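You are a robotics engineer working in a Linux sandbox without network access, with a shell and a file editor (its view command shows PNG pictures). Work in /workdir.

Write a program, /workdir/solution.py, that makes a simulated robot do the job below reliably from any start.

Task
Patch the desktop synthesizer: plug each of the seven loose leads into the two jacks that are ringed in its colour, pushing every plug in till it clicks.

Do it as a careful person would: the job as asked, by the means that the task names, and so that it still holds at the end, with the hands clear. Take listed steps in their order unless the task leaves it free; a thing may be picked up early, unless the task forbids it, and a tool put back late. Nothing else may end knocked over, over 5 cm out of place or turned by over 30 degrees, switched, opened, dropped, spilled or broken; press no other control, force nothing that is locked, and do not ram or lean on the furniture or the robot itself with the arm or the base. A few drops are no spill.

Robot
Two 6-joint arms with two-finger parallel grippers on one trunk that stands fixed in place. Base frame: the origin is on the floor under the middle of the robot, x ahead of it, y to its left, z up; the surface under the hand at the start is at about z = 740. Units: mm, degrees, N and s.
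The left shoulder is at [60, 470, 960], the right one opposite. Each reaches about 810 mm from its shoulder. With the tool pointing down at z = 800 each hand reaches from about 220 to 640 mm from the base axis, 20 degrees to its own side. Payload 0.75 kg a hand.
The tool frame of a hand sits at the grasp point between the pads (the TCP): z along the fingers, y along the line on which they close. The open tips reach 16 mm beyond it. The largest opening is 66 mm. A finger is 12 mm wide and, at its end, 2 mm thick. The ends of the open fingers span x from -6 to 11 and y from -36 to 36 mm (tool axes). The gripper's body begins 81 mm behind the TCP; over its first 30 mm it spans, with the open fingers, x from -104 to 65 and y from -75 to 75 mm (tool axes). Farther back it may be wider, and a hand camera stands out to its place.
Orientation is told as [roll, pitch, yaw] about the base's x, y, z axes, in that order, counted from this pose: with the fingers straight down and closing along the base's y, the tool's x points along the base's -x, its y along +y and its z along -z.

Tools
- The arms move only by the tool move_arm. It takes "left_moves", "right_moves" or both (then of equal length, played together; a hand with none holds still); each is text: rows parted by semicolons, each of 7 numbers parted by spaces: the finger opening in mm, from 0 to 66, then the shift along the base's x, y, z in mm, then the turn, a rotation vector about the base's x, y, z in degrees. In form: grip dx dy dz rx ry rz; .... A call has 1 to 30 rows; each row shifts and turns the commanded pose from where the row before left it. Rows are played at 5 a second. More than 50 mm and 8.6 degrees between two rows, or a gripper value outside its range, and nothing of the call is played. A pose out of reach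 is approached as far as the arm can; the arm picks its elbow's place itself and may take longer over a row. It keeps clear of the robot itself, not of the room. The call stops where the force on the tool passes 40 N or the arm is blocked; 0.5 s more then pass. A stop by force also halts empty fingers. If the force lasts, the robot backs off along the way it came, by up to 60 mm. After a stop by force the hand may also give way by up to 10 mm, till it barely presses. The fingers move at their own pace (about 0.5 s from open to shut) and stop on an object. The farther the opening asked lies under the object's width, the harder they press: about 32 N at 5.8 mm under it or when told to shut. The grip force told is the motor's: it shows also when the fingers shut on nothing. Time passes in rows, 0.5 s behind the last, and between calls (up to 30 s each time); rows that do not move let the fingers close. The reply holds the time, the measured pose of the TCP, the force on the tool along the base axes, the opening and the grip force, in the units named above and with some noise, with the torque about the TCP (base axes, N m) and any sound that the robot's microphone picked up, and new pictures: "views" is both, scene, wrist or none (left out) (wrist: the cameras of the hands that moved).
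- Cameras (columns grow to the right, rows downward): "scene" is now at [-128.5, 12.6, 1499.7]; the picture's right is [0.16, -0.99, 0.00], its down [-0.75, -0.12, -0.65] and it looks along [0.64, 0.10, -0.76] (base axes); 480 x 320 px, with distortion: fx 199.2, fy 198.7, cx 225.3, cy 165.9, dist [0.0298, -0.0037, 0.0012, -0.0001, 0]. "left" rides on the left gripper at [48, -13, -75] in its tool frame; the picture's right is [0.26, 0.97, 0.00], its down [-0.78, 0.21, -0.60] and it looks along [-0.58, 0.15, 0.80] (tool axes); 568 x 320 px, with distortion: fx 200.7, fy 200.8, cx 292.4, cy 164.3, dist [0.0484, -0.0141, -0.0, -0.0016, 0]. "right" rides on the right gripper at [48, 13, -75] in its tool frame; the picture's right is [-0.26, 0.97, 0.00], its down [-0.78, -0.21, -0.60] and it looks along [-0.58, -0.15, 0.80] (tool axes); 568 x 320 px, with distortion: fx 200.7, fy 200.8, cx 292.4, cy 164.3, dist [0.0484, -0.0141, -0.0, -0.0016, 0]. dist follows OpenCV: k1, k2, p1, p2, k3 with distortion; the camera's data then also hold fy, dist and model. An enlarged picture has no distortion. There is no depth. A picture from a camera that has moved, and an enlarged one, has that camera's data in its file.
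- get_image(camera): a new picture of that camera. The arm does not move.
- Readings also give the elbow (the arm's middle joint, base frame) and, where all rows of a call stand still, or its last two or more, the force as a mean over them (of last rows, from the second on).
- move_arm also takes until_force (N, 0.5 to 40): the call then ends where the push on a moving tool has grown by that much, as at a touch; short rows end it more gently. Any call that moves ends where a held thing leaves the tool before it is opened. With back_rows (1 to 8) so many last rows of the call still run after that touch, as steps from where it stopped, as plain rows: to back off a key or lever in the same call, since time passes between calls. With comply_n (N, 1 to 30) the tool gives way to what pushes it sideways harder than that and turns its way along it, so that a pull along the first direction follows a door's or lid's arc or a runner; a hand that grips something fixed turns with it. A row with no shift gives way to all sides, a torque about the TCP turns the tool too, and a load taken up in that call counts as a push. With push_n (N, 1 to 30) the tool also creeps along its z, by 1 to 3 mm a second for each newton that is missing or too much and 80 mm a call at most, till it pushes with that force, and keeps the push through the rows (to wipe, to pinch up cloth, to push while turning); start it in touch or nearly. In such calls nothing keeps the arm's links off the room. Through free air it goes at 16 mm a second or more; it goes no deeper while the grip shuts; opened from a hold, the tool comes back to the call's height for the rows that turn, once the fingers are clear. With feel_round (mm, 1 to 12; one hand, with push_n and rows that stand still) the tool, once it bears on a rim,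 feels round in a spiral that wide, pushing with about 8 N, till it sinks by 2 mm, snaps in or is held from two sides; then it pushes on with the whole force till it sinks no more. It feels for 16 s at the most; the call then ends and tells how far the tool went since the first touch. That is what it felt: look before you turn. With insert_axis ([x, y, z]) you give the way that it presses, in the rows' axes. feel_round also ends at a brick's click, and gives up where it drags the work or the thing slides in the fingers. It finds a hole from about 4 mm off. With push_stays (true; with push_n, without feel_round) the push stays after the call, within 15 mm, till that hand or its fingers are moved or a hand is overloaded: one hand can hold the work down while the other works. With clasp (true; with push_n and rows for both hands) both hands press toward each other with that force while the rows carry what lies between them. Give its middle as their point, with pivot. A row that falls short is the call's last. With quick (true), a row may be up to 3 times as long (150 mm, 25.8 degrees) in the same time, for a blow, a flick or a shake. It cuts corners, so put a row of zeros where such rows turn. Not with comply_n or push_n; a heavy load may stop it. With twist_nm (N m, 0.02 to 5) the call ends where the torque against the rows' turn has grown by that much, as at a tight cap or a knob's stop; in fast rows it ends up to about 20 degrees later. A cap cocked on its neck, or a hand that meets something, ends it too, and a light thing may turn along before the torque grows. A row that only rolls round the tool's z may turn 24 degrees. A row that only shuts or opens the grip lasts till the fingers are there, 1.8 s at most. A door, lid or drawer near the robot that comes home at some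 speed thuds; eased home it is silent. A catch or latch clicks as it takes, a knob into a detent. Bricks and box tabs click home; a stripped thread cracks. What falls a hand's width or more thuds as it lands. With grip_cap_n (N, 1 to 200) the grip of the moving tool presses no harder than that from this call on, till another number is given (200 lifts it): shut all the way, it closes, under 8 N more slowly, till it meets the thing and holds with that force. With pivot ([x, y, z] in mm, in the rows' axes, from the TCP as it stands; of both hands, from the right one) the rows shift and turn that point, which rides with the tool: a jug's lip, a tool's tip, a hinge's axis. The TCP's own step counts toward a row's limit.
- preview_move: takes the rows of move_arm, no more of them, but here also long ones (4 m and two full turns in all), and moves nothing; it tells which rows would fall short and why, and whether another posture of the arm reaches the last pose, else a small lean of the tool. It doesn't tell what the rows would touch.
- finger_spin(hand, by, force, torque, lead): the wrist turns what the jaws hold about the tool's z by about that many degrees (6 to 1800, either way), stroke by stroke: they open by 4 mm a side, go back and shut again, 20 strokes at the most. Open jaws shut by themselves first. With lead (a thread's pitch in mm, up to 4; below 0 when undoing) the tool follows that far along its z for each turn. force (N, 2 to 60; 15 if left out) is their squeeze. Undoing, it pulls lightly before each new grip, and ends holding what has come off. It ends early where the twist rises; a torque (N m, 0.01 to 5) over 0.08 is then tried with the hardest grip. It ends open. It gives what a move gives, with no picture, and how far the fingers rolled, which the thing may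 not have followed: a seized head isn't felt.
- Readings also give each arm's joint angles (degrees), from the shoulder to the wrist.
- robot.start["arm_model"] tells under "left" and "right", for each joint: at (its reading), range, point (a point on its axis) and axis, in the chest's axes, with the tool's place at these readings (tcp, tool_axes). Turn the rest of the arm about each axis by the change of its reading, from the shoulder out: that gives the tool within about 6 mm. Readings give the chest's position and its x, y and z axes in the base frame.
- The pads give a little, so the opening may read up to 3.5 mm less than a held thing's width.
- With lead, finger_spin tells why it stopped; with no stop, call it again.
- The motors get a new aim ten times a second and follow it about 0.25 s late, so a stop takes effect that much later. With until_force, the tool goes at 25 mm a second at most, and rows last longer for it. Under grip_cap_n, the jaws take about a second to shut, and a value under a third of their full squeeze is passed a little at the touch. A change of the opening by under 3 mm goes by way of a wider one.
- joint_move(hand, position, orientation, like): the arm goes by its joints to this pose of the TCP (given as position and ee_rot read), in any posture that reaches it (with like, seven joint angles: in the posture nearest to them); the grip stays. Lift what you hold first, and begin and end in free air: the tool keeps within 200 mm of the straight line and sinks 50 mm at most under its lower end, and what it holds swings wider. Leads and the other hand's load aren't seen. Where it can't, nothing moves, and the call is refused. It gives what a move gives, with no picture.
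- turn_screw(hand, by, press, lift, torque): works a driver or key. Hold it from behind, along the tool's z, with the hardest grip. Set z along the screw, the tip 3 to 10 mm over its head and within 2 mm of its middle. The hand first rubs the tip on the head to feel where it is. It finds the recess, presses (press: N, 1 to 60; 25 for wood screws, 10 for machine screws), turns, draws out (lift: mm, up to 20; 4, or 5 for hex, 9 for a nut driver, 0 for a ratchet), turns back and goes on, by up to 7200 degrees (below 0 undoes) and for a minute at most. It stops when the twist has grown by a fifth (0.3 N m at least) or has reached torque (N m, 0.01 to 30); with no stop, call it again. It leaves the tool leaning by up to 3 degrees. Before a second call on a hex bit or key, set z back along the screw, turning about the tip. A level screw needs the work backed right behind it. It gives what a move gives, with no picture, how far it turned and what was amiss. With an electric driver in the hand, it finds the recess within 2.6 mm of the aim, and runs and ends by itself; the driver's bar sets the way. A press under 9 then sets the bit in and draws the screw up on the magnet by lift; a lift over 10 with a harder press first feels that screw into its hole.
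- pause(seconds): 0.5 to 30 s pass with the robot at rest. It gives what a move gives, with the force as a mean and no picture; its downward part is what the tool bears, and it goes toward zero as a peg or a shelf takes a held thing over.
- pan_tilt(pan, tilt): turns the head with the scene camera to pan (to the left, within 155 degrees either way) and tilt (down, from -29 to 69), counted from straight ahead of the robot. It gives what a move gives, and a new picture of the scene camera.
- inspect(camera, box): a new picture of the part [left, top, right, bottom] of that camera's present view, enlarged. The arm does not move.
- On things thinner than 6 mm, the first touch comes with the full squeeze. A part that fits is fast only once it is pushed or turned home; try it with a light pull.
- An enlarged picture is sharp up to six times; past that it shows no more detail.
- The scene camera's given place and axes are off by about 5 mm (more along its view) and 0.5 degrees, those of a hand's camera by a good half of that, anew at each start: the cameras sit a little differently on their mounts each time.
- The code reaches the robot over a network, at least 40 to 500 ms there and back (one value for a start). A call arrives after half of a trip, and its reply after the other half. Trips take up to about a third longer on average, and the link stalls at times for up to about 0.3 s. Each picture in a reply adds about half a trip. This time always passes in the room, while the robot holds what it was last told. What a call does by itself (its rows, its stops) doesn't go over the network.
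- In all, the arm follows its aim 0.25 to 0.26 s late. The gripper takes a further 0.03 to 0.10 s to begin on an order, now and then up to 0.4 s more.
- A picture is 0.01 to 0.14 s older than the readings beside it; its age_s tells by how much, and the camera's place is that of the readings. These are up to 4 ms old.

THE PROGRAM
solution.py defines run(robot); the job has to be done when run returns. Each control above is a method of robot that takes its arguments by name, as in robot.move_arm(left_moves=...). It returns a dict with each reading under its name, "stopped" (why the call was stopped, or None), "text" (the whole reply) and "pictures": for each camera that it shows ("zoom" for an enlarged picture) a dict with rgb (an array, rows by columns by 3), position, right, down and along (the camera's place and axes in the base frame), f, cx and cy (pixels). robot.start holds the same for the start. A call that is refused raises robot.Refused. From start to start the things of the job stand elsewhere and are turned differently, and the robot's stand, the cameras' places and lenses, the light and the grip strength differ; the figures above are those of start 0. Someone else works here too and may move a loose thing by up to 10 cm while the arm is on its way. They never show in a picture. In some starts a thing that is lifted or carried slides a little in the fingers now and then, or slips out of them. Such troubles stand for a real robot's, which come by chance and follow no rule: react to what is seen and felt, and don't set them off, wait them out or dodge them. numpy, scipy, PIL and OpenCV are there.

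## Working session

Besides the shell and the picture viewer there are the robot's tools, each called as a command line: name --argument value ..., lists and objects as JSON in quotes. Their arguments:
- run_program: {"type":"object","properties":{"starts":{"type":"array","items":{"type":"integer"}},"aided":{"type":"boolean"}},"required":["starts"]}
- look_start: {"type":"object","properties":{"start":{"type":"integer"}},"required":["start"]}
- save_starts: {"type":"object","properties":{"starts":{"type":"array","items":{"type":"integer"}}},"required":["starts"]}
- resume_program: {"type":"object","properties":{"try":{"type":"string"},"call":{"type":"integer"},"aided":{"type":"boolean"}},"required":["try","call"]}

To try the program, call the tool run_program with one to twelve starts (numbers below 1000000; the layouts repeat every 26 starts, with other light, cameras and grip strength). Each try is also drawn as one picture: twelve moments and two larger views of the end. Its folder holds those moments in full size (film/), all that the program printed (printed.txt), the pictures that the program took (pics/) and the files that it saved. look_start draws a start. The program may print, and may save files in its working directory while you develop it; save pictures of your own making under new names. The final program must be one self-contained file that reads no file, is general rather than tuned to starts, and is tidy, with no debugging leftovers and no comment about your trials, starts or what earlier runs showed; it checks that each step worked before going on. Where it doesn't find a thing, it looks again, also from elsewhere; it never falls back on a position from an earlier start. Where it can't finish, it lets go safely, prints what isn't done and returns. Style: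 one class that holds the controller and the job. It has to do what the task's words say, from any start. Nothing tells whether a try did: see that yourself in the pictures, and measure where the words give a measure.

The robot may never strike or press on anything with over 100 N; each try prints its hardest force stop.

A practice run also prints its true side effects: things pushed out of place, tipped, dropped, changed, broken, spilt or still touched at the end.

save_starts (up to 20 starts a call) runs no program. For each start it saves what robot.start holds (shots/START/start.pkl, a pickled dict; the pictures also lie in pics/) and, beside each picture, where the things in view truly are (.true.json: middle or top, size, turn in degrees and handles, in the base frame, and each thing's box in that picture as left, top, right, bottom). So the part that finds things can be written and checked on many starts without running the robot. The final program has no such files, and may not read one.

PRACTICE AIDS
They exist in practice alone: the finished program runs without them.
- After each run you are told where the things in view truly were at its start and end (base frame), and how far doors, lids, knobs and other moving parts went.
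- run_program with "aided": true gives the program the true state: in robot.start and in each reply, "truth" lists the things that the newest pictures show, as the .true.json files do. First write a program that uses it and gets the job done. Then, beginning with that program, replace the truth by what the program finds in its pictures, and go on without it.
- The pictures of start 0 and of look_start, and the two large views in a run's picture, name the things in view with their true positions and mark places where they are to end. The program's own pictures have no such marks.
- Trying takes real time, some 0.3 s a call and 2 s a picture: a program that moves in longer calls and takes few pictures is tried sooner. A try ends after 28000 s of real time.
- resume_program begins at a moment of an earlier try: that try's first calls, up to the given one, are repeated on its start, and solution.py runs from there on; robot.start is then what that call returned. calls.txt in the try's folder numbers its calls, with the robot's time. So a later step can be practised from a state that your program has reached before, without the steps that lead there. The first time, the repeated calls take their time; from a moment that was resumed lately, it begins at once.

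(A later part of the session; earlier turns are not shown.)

run_program --starts '[0,5,9,14]'

```text
start 0: the program ran to its end; ended at 982 s after 799 calls; force stops 1, the hardest at 51 N; side effects: none; picture: runs/026_start0/film.png
truly, at the start (base frame, mm): red jack plug middle [489.0, -483.0, 745.0], turned -162.0 degrees; red jack plug middle [479.0, -442.0, 745.0], turned -123.0 degrees; yellow bay lead middle [266.0, 320.0, 727.0]; yellow jack plug middle [347.0, 301.0, 745.0], turned -32.0 degrees; yellow jack plug middle [330.0, 264.0, 745.0], turned 157.0 degrees; green bay lead middle [554.0, -202.0, 743.0]; green jack plug middle [482.0, -256.0, 745.0], turned -172.0 degrees; green jack plug middle [466.0, -219.0, 745.0], turned -166.0 degrees; blue bay lead middle [296.0, -128.0, 744.0]; blue jack plug middle [310.0, -40.0, 745.0], turned 30.0 degrees; blue jack plug middle [347.0, -54.0, 745.0], turned 44.0 degrees; purple bay lead middle [440.0, 190.0, 743.0]; purple jack plug middle [510.0, 245.0, 745.0], turned 2.0 degrees; purple jack plug middle [527.0, 209.0, 745.0], turned 14.0 degrees; orange bay lead middle [300.0, 429.0, 749.0]; orange jack plug middle [386.0, 405.0, 745.0], turned -62.0 degrees
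truly, at the end (base frame, mm): red bay lead middle [416.0, 60.0, 813.0]; yellow bay lead middle [462.0, 65.0, 817.0]; yellow jack plug middle [452.0, 86.0, 792.0], turned -26.0 degrees; yellow jack plug middle [463.0, -4.0, 794.0], turned 56.0 degrees; green bay lead middle [401.0, 7.0, 811.0]; green jack plug middle [411.0, 80.0, 792.0], turned -138.0 degrees; green jack plug middle [425.0, -39.0, 792.0], turned -19.0 degrees; blue bay lead middle [453.0, -2.0, 802.0]; blue jack plug middle [467.0, -33.0, 792.0], turned 73.0 degrees; purple bay lead middle [448.0, -96.0, 805.0]; purple jack plug middle [429.0, -68.0, 792.0], turned -41.0 degrees; purple jack plug middle [475.0, -93.0, 792.0], turned -111.0 degrees; orange bay lead middle [478.0, -32.0, 806.0]; orange jack plug middle [471.0, -63.0, 792.0], turned 57.0 degrees; orange jack plug middle [460.0, 26.0, 794.0], turned -64.0 degrees; white bay lead middle [453.0, -134.0, 813.0]
green lead: the plug has not clicked in
 796 == end t=981.8 real=2285 seated=[0, 1, 3, 5, 6, 8, 10, 11, 12, 13, 14, 15, 16, 17]

start 5: the program ran to its end; ended at 686 s after 624 calls; force stops 0; side effects: voice red a on the floor; voice red b on the floor; picture: runs/026_start5/film.png
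truly, at the start (base frame, mm): red bay lead middle [388.0, -447.0, 744.0]; red jack plug middle [312.0, -495.0, 745.0], turned 162.0 degrees; red jack plug middle [299.0, -457.0, 745.0], turned 176.0 degrees; yellow bay lead middle [404.0, 297.0, 751.0]; yellow jack plug middle [486.0, 332.0, 745.0], turned -22.0 degrees; yellow jack plug middle [492.0, 293.0, 745.0], turned -41.0 degrees; green bay lead middle [485.0, -210.0, 750.0]; green jack plug middle [415.0, -266.0, 745.0], turned 173.0 degrees; green jack plug middle [398.0, -230.0, 745.0], turned 174.0 degrees; blue bay lead middle [296.0, -73.0, 744.0]; blue jack plug middle [256.0, 7.0, 745.0], turned 66.0 degrees; blue jack plug middle [295.0, 17.0, 745.0], turned 79.0 degrees; purple bay lead middle [263.0, 182.0, 743.0]; purple jack plug middle [347.0, 213.0, 745.0], turned -6.0 degrees; purple jack plug middle [353.0, 174.0, 745.0], turned 4.0 degrees; orange bay lead middle [338.0, 253.0, 748.0]
truly, at the end (base frame, mm): yellow bay lead middle [412.0, 39.0, 809.0]; yellow jack plug middle [415.0, 73.0, 792.0], turned 139.0 degrees; yellow jack plug middle [410.0, -16.0, 794.0], turned -76.0 degrees; green bay lead middle [367.0, -1.0, 822.0]; blue bay lead middle [369.0, -17.0, 797.0]; purple bay lead middle [360.0, -93.0, 803.0]; purple jack plug middle [365.0, -74.0, 792.0], turned -4.0 degrees; purple jack plug middle [405.0, -106.0, 793.0], turned -5.0 degrees; orange bay lead middle [389.0, -13.0, 806.0]; orange jack plug middle [412.0, 14.0, 792.0], turned -52.0 degrees; orange jack plug middle [407.0, -76.0, 792.0], turned 123.0 degrees; white bay lead middle [355.0, -138.0, 795.0]; white jack plug middle [362.0, -134.0, 792.0], turned 46.0 degrees; white jack plug middle [404.0, -136.0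, 792.0], turned 75.0 degrees; taped cardboard box middle [565.0, -478.0, 817.0], turned -90.0 degrees; earbud case lid middle [462.0, -707.0, 751.0], turned to -0.0 degrees (shut 0.0, open 105.0)
truly, parts that move: earbud case lid turns from 0 (shut) to 105 (open) degrees: -0 at the start, -0 to -0 on the way, -0 at the end
red lead: no loose plug is to be seen
red lead: no loose plug is to be seen
red lead: no loose plug is to be seen
red lead: no loose plug is to be seen
red lead: no loose plug is to be seen
red lead: no loose plug is to be seen
red lead: no loose plug is to be seen
red lead: no loose plug is to be seen
 618 == end t=661.2 real=1806 seated=[1, 3, 5, 6, 8, 10, 12, 13, 14, 15, 16, 17]

start 9: the program ran to its end; ended at 796 s after 685 calls; force stops 1, the hardest at 40 N; side effects: none; picture: runs/026_start9/film.png
truly, at the start (base frame, mm): red jack plug middle [471.0, -469.0, 745.0], turned -164.0 degrees; red jack plug middle [464.0, -429.0, 745.0], turned -179.0 degrees; yellow bay lead middle [442.0, 265.0, 750.0]; yellow jack plug middle [499.0, 334.0, 745.0], turned 5.0 degrees; yellow jack plug middle [523.0, 302.0, 745.0], turned 6.0 degrees; green bay lead middle [534.0, -297.0, 743.0]; green jack plug middle [444.0, -304.0, 745.0], turned 87.0 degrees; green jack plug middle [454.0, -247.0, 745.0], turned 75.0 degrees; blue bay lead middle [305.0, 25.0, 744.0]; blue jack plug middle [316.0, 114.0, 745.0], turned 32.0 degrees; blue jack plug middle [354.0, 100.0, 745.0], turned 45.0 degrees; purple bay lead middle [254.0, 196.0, 711.0]; purple jack plug middle [325.0, 207.0, 745.0], turned 175.0 degrees; purple jack plug middle [322.0, 167.0, 745.0], turned 176.0 degrees; orange bay lead middle [414.0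, 388.0, 751.0]; white bay lead middle [426.0, -305.0, 743.0]
truly, at the end (base frame, mm): red bay lead middle [439.0, 87.0, 803.0]; yellow bay lead middle [475.0, 38.0, 809.0]; yellow jack plug middle [481.0, 68.0, 792.0], turned -81.0 degrees; yellow jack plug middle [472.0, -21.0, 792.0], turned -58.0 degrees; green bay lead middle [418.0, 17.0, 800.0]; green jack plug middle [427.0, -47.0, 792.0], turned 20.0 degrees; green jack plug middle [439.0, 72.0, 792.0], turned 6.0 degrees; blue bay lead middle [433.0, -20.0, 802.0]; blue jack plug middle [469.0, -51.0, 793.0], turned 40.0 degrees; blue jack plug middle [433.0, 13.0, 792.0], turned 74.0 degrees; purple bay lead middle [444.0, -114.0, 803.0]; purple jack plug middle [464.0, -111.0, 792.0], turned 178.0 degrees; purple jack plug middle [425.0, -77.0, 792.0], turned -43.0 degrees; orange bay lead middle [448.0, -44.0, 805.0]; orange jack plug middle [467.0, -81.0, 792.0], turned 35.0 degrees; white bay lead middle [417.0, -146.0, 803.0]
blue lead: the hand is held back
orange lead: the plug has not clicked in
 679 == end t=794.8 real=1917 seated=[0, 1, 3, 5, 6, 8, 10, 11, 12, 13, 14, 15, 16, 17]

start 14: the program ran to its end; ended at 963 s after 585 calls; force stops 0; side effects: none; picture: runs/026_start14/film.png
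truly, at the start (base frame, mm): red bay lead middle [522.0, -568.0, 744.0]; red jack plug middle [452.0, -625.0, 745.0], turned 169.0 degrees; red jack plug middle [434.0, -589.0, 745.0], turned -177.0 degrees; yellow bay lead middle [504.0, 116.0, 750.0]; yellow jack plug middle [576.0, 170.0, 745.0], turned -8.0 degrees; yellow jack plug middle [591.0, 133.0, 745.0], turned -7.0 degrees; green bay lead middle [458.0, -387.0, 750.0]; green jack plug middle [373.0, -417.0, 745.0], turned 154.0 degrees; green jack plug middle [369.0, -377.0, 745.0], turned 155.0 degrees; blue bay lead middle [377.0, -110.0, 744.0]; blue jack plug middle [352.0, -24.0, 745.0], turned 56.0 degrees; blue jack plug middle [392.0, -21.0, 745.0], turned 69.0 degrees; purple bay lead middle [315.0, 96.0, 728.0]; purple jack plug middle [398.0, 91.0, 745.0], turned 3.0 degrees; purple jack plug middle [388.0, 52.0, 745.0], turned 165.0 degrees; orange bay lead middle [336.0, 256.0, 748.0]
truly, at the end (base frame, mm): red bay lead middle [479.0, -41.0, 809.0]; red jack plug middle [511.0, -53.0, 792.0], turned 167.0 degrees; yellow bay lead middle [509.0, -60.0, 809.0]; yellow jack plug middle [508.0, -23.0, 792.0], turned -40.0 degrees; yellow jack plug middle [516.0, -112.0, 792.0], turned -104.0 degrees; green bay lead middle [475.0, -88.0, 812.0]; green jack plug middle [476.0, -146.0, 792.0], turned -21.0 degrees; blue bay lead middle [490.0, -134.0, 802.0]; blue jack plug middle [518.0, -142.0, 792.0], turned 11.0 degrees; blue jack plug middle [471.0, -86.0, 792.0], turned -148.0 degrees; purple bay lead middle [480.0, -204.0, 805.0]; purple jack plug middle [479.0, -176.0, 792.0], turned 85.0 degrees; purple jack plug middle [523.0, -202.0, 792.0], turned 110.0 degrees; orange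 bay lead middle [497.0, -105.0, 806.0]; orange jack plug middle [521.0, -172.0, 792.0], turned -40.0 degrees; orange jack plug middle [513.0, -83.0, 792.0], turned -154.0 degrees
orange lead: the plug is not where it was seen
orange lead: the fingers do not hold the plug
 583 == end t=961.3 real=2088 seated=[0, 1, 3, 5, 6, 8, 10, 11, 12, 13, 14, 15, 16, 17]
```

```bash
cd /workdir && cp -r src tmp/src_v4 && wc -l src/*.py && sed -n 1,340p src/d_job.py
```

```text
  162 src/a_math.py
  151 src/b_kin.py
  315 src/c_see.py
  687 src/d_job.py
   52 src/z_dev.py
 1367 total


class Patcher:
    """Drives the two arms and plugs the leads into the synthesizer."""

    def __init__(self, robot):
        self.robot = robot
        self.state, self.poses = {}, {}
        self.take(robot.start)
        self.scene, self.lens = None, robot.start['pictures']
        self.aim = dict(self.poses)
        self.side = {hand: np.zeros(6) for hand in HANDS}
        self.gap = dict.fromkeys(HANDS, 66.)
        self.eye, self.cast = {}, {}
        self.sightings = {hand: np.c_[0.02 * np.eye(3), np.zeros(3)] for hand in HANDS}
        for hand in HANDS:
            if hand not in self.lens: continue  #D
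            picture, (p, R) = self.lens[hand], self.poses[hand]
            self.eye[hand] = R.T @ camera_axes(picture), (picture['position'] - p) @ R
        self.panel, self.rings, self.palette = None, {}, {}
        self.seated, self.last_seen, self.ground = set(), {}, None
        self.socket, self.hole = None, None
        self.offset = {hand: np.zeros(3) for hand in HANDS}
        self.mishaps = []
        self.busy, self.held, self.facets, self.taken = None, None, None, None

    # Moving.

    def take(self, reply):
        self.state.update(reply)
        for hand in HANDS:
            if hand + '_position' in reply:
                R = Rotation.from_euler('xyz', reply[hand + '_ee_rot'], degrees=True).as_matrix()
                self.poses[hand] = np.array(reply[hand + '_position'], float), R @ TOOL_DOWN
        return reply

    def call(self, tool, **arguments):
        return self.take(getattr(self.robot, tool)(**arguments))

    def joints(self, hand):
        return inverse(hand, *self.poses[hand])

    def neutral(self, hand):
        """The command under which the hand stays where it is without pushing."""
        q = self.joints(hand)
        return forward(hand, q + sag(q))

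    def command(self, hand, poses, gap=None, touch=False):
        """Plays commanded poses as rows; a stop is a trouble unless a touch is expected."""
        self.gap[hand] = self.gap[hand] if gap is None else gap
        rows = []
        for p, R in poses:
            shift, spin = p - self.aim[hand][0], rotvec(R @ self.aim[hand][1].T)
            count = int(max(norm(shift) / 49.9, norm(spin) / 8.55)) + 1
            rows += [' '.join(f'{value:.4f}' for value in (self.gap[hand], *shift / count, *spin / count))] * count
            self.aim[hand] = p, R
        for k in range(0, len(rows), 30):
            reply = self.call('move_arm', **{hand + '_moves': '; '.join(rows[k:k + 30])})
            if reply['stopped']:
                self.aim[hand] = self.neutral(hand)
                say('   STOP', reply['stopped'][:90])  #D
                if touch:
                    break
                raise Trouble(reply['stopped'])
        return reply

    def follow(self, hand, path, gap=None, speed=45., still=0, trim=0., touch=False, tolerance=25.):
        """Follows a joint path, making up for the joints' sag and friction, and checks that the hand has got there."""
        poses, last = [], path[0]
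        for q in paced(hand, path, speed):
            moving = abs(q - last) > 0.03
            self.side[hand], last = np.where(moving, np.sign(q - last), self.side[hand]), np.where(moving, q, last)
            poses.append(forward(hand, q + sag(q) + self.side[hand] * FRICTION + trim))
        reply = self.command(hand, poses + poses[-1:] * still, gap, touch)
        say('    miss', self.poses[hand][0] - forward(hand, path[-1])[0], self.joints(hand), self.state[hand + '_ft_force'])  #D
        if norm(self.poses[hand][0] - forward(hand, path[-1])[0]) > tolerance:
            say('TEXT', reply['text'][:300].replace('\n', ' | '))  #D
            self.aim[hand] = self.neutral(hand)
            raise Trouble('the hand is held back')

    def trim(self, hand):
        """By how much more than foreseen the joints trail their command; true while the hand is free."""
        q = self.joints(hand)
        return np.clip(wrap(inverse(hand, *self.aim[hand]) - q - sag(q) - self.side[hand] * FRICTION), -TRIM, TRIM)

    def line(self, hand, p, R=None, **options):
        """Moves the tool straight to a pose."""
        start, axes = self.poses[hand]
        t = np.linspace(0, 1, 25)[:, None]
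        spin = np.zeros(3) if R is None else rotvec(R @ axes.T)
        path = inverse(hand, start + (p - start) * t, rotmat(spin * t) @ axes)
        self.follow(hand, np.unwrap(path, period=360, axis=0), **options)

    def press(self, hand, p, R, force, trim, rows=5):
        """Eases the tool to a pose while a force builds up at the held plug's tip."""
        q = inverse(hand, p, R)
        places, axes = forward(hand, q + np.vstack([np.zeros(6), 0.01 * np.eye(6)]))
        tips = places + axes @ (self.held[1] + TIP * self.held[0][:, 0])
        torques = np.degrees(tips[1:] - tips[0]) / 10 @ force
        self.side[hand] = np.where(abs(torques) > STIFFNESS * np.radians(FRICTION) / 2, np.sign(torques), self.side[hand])
        goal = q + sag(q) + self.side[hand] * FRICTION + trim + np.degrees(torques / STIFFNESS)
        path = np.linspace(inverse(hand, *self.aim[hand]), goal, rows + 1)[1:]
        return self.command(hand, zip(*forward(hand, path)))

    def carry(self, hand, stations, wrist, **options):
        """Takes the held plug's middle through stations while the wrist turns; each station has its share of that turn."""
        (p, R), now = self.poses[hand], self.joints(hand)[3:]
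        knots = np.array([[*p + R @ self.held[1], 0]] + [[*point, share] for point, share in stations])
        dense = np.vstack([np.linspace(a, b, 20) for a, b in zip(knots, knots[1:])])
        self.follow(hand, steer(hand, self.held[1], dense[:, :3], now + (wrist - now) * dense[:, 3:]), **options)

    def swing(self, hand, p, R):
        """Goes by the joints to a pose in free air."""
        q = inverse(hand, p, R)
        try:
            reply = self.call('joint_move', hand=hand, position=p.tolist(), like=np.insert(q * JOINT_SIGNS[hand], 2, 0).tolist(),
                              orientation=Rotation.from_matrix(R @ TOOL_DOWN).as_euler('xyz', degrees=True).tolist())
        except self.robot.Refused:
            now, t = self.joints(hand), np.linspace(0, 1, 40)[:, None]
            start = self.poses[hand][0]
            say('REFUSED')  #D
            return self.follow(hand, steer(hand, np.zeros(3), start + (p - start) * t, now[3:] + (q - now)[3:] * t))
        self.aim[hand] = self.neutral(hand) if reply['stopped'] else (p, R)
        if reply['stopped']:
            raise Trouble(reply['stopped'])

    def park(self, hand):
        self.swing(hand, np.array([360., SHOULDER[hand][1], 1040.]), tool_axes(0., 10., 0.))

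    def grip(self, hand, gap):
        """Sets the fingers with the arm at ease; a stop by force halts them, so they get a second go."""
        for _ in range(2):
            if not self.command(hand, [self.neutral(hand)] * 2, gap, touch=True)['stopped']:
                break

    def withdraw(self):
        """The hand at work lets go, backs out along its fingers, rises and parks."""
        hand, self.held = self.busy, None
        if hand:
            if self.gap[hand] < 17:
                self.grip(hand, 17.)
            (p, R), wrist = self.poses[hand], self.joints(hand)[3:]
            if p[2] < 890:
                back = p + unit(UP - R[:, 2]) * 60
                path = np.vstack([np.linspace(p, back, 10), np.linspace(back, [*back[:2], 980.], 10)])
                self.follow(hand, steer(hand, np.zeros(3), path, np.tile(wrist, (20, 1))), speed=35.)
            self.park(hand)
        self.busy = None

    # Seeing.

    def zoom(self, hand, points):
        """An enlarged picture of these points from a hand's camera."""
        (p, R), (axes, eye) = self.poses[hand], self.eye[hand]
        lens = self.lens[hand]
        size, uv = np.array(lens['rgb'].shape[1::-1]), pixels(lens, ((points - p) @ R - eye) @ axes)
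        half = size * np.clip((np.ptp(uv, axis=0) / size).max(), 0.2, 0.98) / 2
        centre = np.clip((uv.min(0) + uv.max(0)) / 2, half, size - half)
        box = np.r_[centre - half, centre + half].astype(int).tolist()
        picture = dict(self.call('inspect', camera=hand, box=box)['pictures']['zoom'])
        R = camera_axes(picture) @ axes.T
        self.poses[hand] = picture['position'] - R @ eye, R
        return picture

    def mount(self, hand):
        """How far the hand's camera sits from its given place, in tool axes."""
        return np.linalg.solve(self.sightings[hand][:, :3], self.sightings[hand][:, 3])

    def sight_fingers(self, hand, picture):
        """Learns about the camera's mount from where the open fingertips show."""
        p, R = self.poses[hand]
        for finger in finger_points(self.gap[hand]):
            ray = sight_finger(picture, p + finger[:12] @ R.T)
            if ray is not None:
                across = np.eye(3) - np.outer(ray @ R, ray @ R)
                self.sightings[hand] += np.c_[across, across @ (finger[2] - (picture['position'] - p) @ R)]

    def placed(self, hand, picture):
        return {**picture, 'position': picture['position'] + self.poses[hand][1] @ self.mount(hand)}

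    def fingers(self, hand, sections):
        """Corners of the fingers' outer sections, the finger on the camera's side first."""
        p, R = self.poses[hand]
        points = finger_points(self.state[hand + '_finger_gap'])[:, :4 * sections]
        return p + points[::-1 if self.eye[hand][1][1] > 0 else 1] @ R.T

    def colours(self, hand):
        return {name: colour * self.cast[hand] for name, colour in self.palette.items()}

    def survey(self, low, high):
        """Enlarged pictures from the head that cover a part of the table."""
        uv = project(self.scene, np.array([[x, y, TABLE] for x in (low[0], high[0]) for y in (low[1], high[1])]))
        size, tile = np.array(self.scene['rgb'].shape[1::-1]), np.array([96, 64])
        first, last = np.clip(uv.min(0), 0, size - tile), np.clip(uv.max(0) - tile, 0, size - tile)
        counts = np.ceil(np.maximum(last - first, 0) / (tile - 3)).astype(int) + 1
        corners = itertools.product(*(np.linspace(a, b, n) if n > 1 else [(a + b) / 2] for a, b, n in zip(first, last, counts)))
        return [self.robot.inspect(camera='scene', box=np.r_[corner, corner + tile].astype(int).tolist())['pictures']['zoom']
                for corner in corners]

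    def jack(self, index, panel=None):
        axes, origin = panel or self.panel
        return origin + JACKS[index] @ axes.T

    def front_zone(self):
        return np.maximum(self.panel[1][:2] - [260, 380], WORKSPACE[0]), self.panel[1][:2] + [90, 380]

    def read_panel(self):
        """Finds the synthesizer and the colours of its rings; tells whether each colour has two."""
        self.panel, score = find_grid([self.scene])
        pictures = self.survey(*self.front_zone())
        self.panel, score = find_grid(pictures)
        colours = np.median(plan_view(pictures, self.jack(slice(None))[:, None] + circle(8.5, 24)), 1)
        hues, saturations, values = hsv(colours / colours[colours.min(1).argmax()])
        self.rings = {jack: 'white' if saturations[jack] < 0.25 else min(HUES, key=lambda name: abs(wrap(hues[jack] - HUES[name])))
                      for jack in range(len(JACKS)) if values[jack] > 0.4}
        self.palette = {name: colours[self.jacks_of(name)].mean(0) for name in set(self.rings.values())}
        x, y = self.panel[1][:2]
        self.palette['table'] = np.median(plan_view(pictures, plan_grid((x - 125, y - 300), (x - 75, y + 300), 4., TABLE)), (0, 1))
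        for hand in HANDS:
            self.cast[hand] = table_colour(self.lens[hand]['rgb'], self.palette['table']) / self.palette['table']
        say('panel', self.panel[1], bearing(self.panel[0][:, 0]), score, self.rings)  #D
        return all(len(self.jacks_of(name)) == 2 for name in [*HUES, 'white'])

    def track_panel(self):
        """Renews the synthesizer's pose, as it slides easily. Gives pictures of it and of the table in front."""
        for reach in (5., 45.):
            low, high = self.front_zone()
            pictures, pivot = self.survey(low, high + [2 * reach, 0]), self.panel[1]
            picture, spread = overhead(pictures, pivot, 150 + 2.5 * reach), np.array([reach, reach, 0.01, 0.01, 0.01, reach / 4])
            maps = ring_maps(picture['rgb'], self.palette)
            panel = seek_rings(picture, maps, self.rings, self.panel, pivot, spread)
            panel, count = fit_rings(picture, maps, self.rings, panel, pivot, spread)
            say('  track', panel[1] - pivot, rotvec(panel[0] @ self.panel[0].T), count)  #D
            if count > 120:
                self.panel = panel
                break
        return pictures

    def read_ground(self, pictures):
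        """Maps where these pictures show the table bare."""
        P = plan_grid(*WORKSPACE, 2., TABLE + 4)
        view = plan_view(pictures, P)
        wood = table_colour(view, self.palette['table'])
        likeness = np.degrees(np.arccos(np.clip(unit(view) @ unit(wood), -1, 1)))
        self.ground = P, (ramp(likeness, 6, 4) * ramp(norm(view) / norm(wood), 0.55, 0.7)).astype(np.float32)

    def jacks_of(self, name):
        return [jack for jack, ring in self.rings.items() if ring == name]

    def open_jacks(self, name):
        return [jack for jack in self.jacks_of(name) if jack not in self.seated]

    def loose_plugs(self, pictures, low, high, names):
        """For each lead, its plugs that lie on this part of the table."""
        P = plan_grid(low, high, 1., TABLE + PLUG_RADIUS)
        view, found = plan_view(pictures, P), {}
        for name in names:
            candidates = find_plugs(lead_map(view, self.palette, name), P)
            say('  seen', name, [(round(s, 2), m.round(), round(yaw)) for s, m, yaw in candidates])  #D
            found[name] = [Plug(middle, yaw) for score, middle, yaw in candidates if score > 0.5][:len(self.open_jacks(name))]
        return found

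    def find_lead(self, name):
        """The lead's loose plugs: looked for where they were last seen or before the synthesizer, then on the whole table."""
        pictures, zone = self.track_panel(), self.front_zone()
        draw_plan(pictures, *zone)  #D
        if name in self.last_seen:
            zone = np.clip(self.last_seen.pop(name)[:2] + [[-95, -150], [95, 150]], *WORKSPACE)
            pictures += self.survey(*zone)
        plugs = self.loose_plugs(pictures, *zone, [name])[name]
        if len(plugs) < len(self.open_jacks(name)):
            pictures = self.survey(*WORKSPACE)
            plugs = self.loose_plugs(pictures, *WORKSPACE, [name])[name]
        self.read_ground(pictures)
        return plugs

    def spot_plug(self, hand, name, plug, grasp, reach):
        """The lying plug as the hand's camera sees it, within reach of where it is expected, and the grasp that takes it
        with the least turn of the hand."""
        (p, R), facing = self.poses[hand], plug.yaw + grasp[3]
        picture = self.zoom(hand, np.vstack([plug.middle + circle(reach + 32, 8), p + finger_points(self.gap[hand] + 28)[:, 2] @ R.T]))
        note('spot', picture=picture, hand=hand, name=name, plug=tuple(plug), reach=reach, pose=(p, R), gap=self.gap[hand], mount=self.mount(hand), palette=self.colours(hand))  #D
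        self.sight_fingers(hand, picture)
        picture = self.placed(hand, picture)
        self.cast[hand] = table_colour(picture['rgb'], self.colours(hand)['table']) / self.palette['table']
        maps = lead_map(picture['rgb'], self.colours(hand), name)
        if reach > 10:
            P = plan_grid(plug.middle - reach - 45, plug.middle + reach + 45, 1., plug.middle[2])
            found = [Plug(middle, yaw) for _, middle, yaw in find_plugs(sample(maps, project(picture, P)), P)
                     if norm(middle - plug.middle) < reach and abs(wrap(yaw - plug.yaw)) < 30]
            if not found:
                draw(picture, plug.middle, lying(plug.yaw))  #D
                raise Trouble('the plug is not where it was seen')
            plug = min(found, key=lambda other: norm(other.middle - plug.middle))
        shown = finger_mask(picture, self.fingers(hand, 4))
        axes, middle, agreement = fit_plug(picture, maps[..., 0], shown, lying(plug.yaw), plug.middle, (6, 6, 8, 12, 5))
        say('   spot', middle, bearing(axes[:, 0]), 'pitch', -np.degrees(axes[2, 0]), 'agree', agreement, 'mount', self.mount(hand))  #D
        draw(picture, middle, axes)  #D
        if agreement < 0.35:
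            raise Trouble('the plug does not show clearly')
        if reach <= 10:
            count, facets, exact = match_plug(picture, maps[..., 2], shown, lying(bearing(axes[:, 0])), middle, 12)
            say('   exact', (exact - middle) @ axes, 'pitch', -np.degrees(facets[2, 0]), 'count', round(count))  #D
            if count > 30:
                axes, middle = facets, exact
        yaw, skew = bearing(axes[:, 0]), max(abs(grasp[3]), 8)
        return Plug(middle, yaw), np.r_[grasp[:3], np.clip(wrap(facing - yaw), -skew, skew)]

    def spot_held(self, hand, name, picture):
        """Measures where the plug sits between the fingers; an earlier measure stands unless the picture shows a slip."""
        p, R = self.poses[hand]
        axes, middle = R @ self.held[0], p + R @ self.held[1]
        maps, shown = lead_map(picture['rgb'], self.colours(hand), name), finger_mask(picture, self.fingers(hand, 3)[:1])
        note('held', picture=picture, hand=hand, name=name, pose=(p, R), held=self.held, facets=self.facets, gap=self.state[hand + '_finger_gap'], palettes=[self.colours(hand)])  #D
        pale, pitch, needed = maps[..., 2], 12, 25
        if self.facets is not None:
            pale, pitch = 0 * pale, 4
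            needed = max(needed, 14 + gauge_plug(picture, pale, shown, R @ self.facets, middle, (0.4, 0.2, 0.2, 0.5, 0.5, 4))[0])
        _, rough, _ = fit_plug(picture, maps[..., 0], shown, axes, middle, (5, 2, 2, 5, 2))
        count, facets, middle = match_plug(picture, pale, shown, axes, rough, pitch)
        shift = ((middle - p) @ R - self.held[1]) @ self.held[0]
        say('   held', shift, 'pitch', -np.degrees(facets[:, 0] @ axes[:, 2]), 'count', round(count), 'needed', round(needed), 'angle', np.degrees(np.arccos(facets[:, 0] @ R[:, 2])), 'SLIP' * int(count > needed and self.facets is not None))  #D
        if count > needed and (abs(shift) < [12, 4, 6]).all():
            up = unit(np.cross(facets[:, 0], axes[:, 1]))
            self.held = R.T @ np.c_[facets[:, 0], np.cross(up, facets[:, 0]), up], (middle - p) @ R
            self.facets = R.T @ facets
        if self.facets is not None:  #D
            draw_edges(picture, p + R @ self.held[1], R @ self.facets)  #D

    def spot_panel(self, hand, jack, panel, spread):
        """The panel's pose as the hand's camera sees it, and the picture, which also shows what is over the jack."""
        pivot = self.jack(jack, panel)
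        picture = self.zoom(hand, np.vstack([pivot + circle(45 + 2.5 * spread[0], 8), pivot + UP * (62 + spread[0])]))
        picture = self.placed(hand, picture)
        note('panel', picture=picture, hand=hand, jack=jack, panel=panel, spread=spread, palette=self.colours(hand), seated=set(self.seated), rings=self.rings)  #D
        maps = ring_maps(picture['rgb'], self.colours(hand))
        spread = np.repeat(spread, 3)
        panel = seek_rings(picture, maps, self.rings, panel, pivot, spread)
        panel, count = fit_rings(picture, maps, self.rings, panel, pivot, spread)
        say('   panel', hand, self.jack(jack, panel) - pivot, rotvec(panel[0] @ self.panel[0].T), 'count', count)  #D
```

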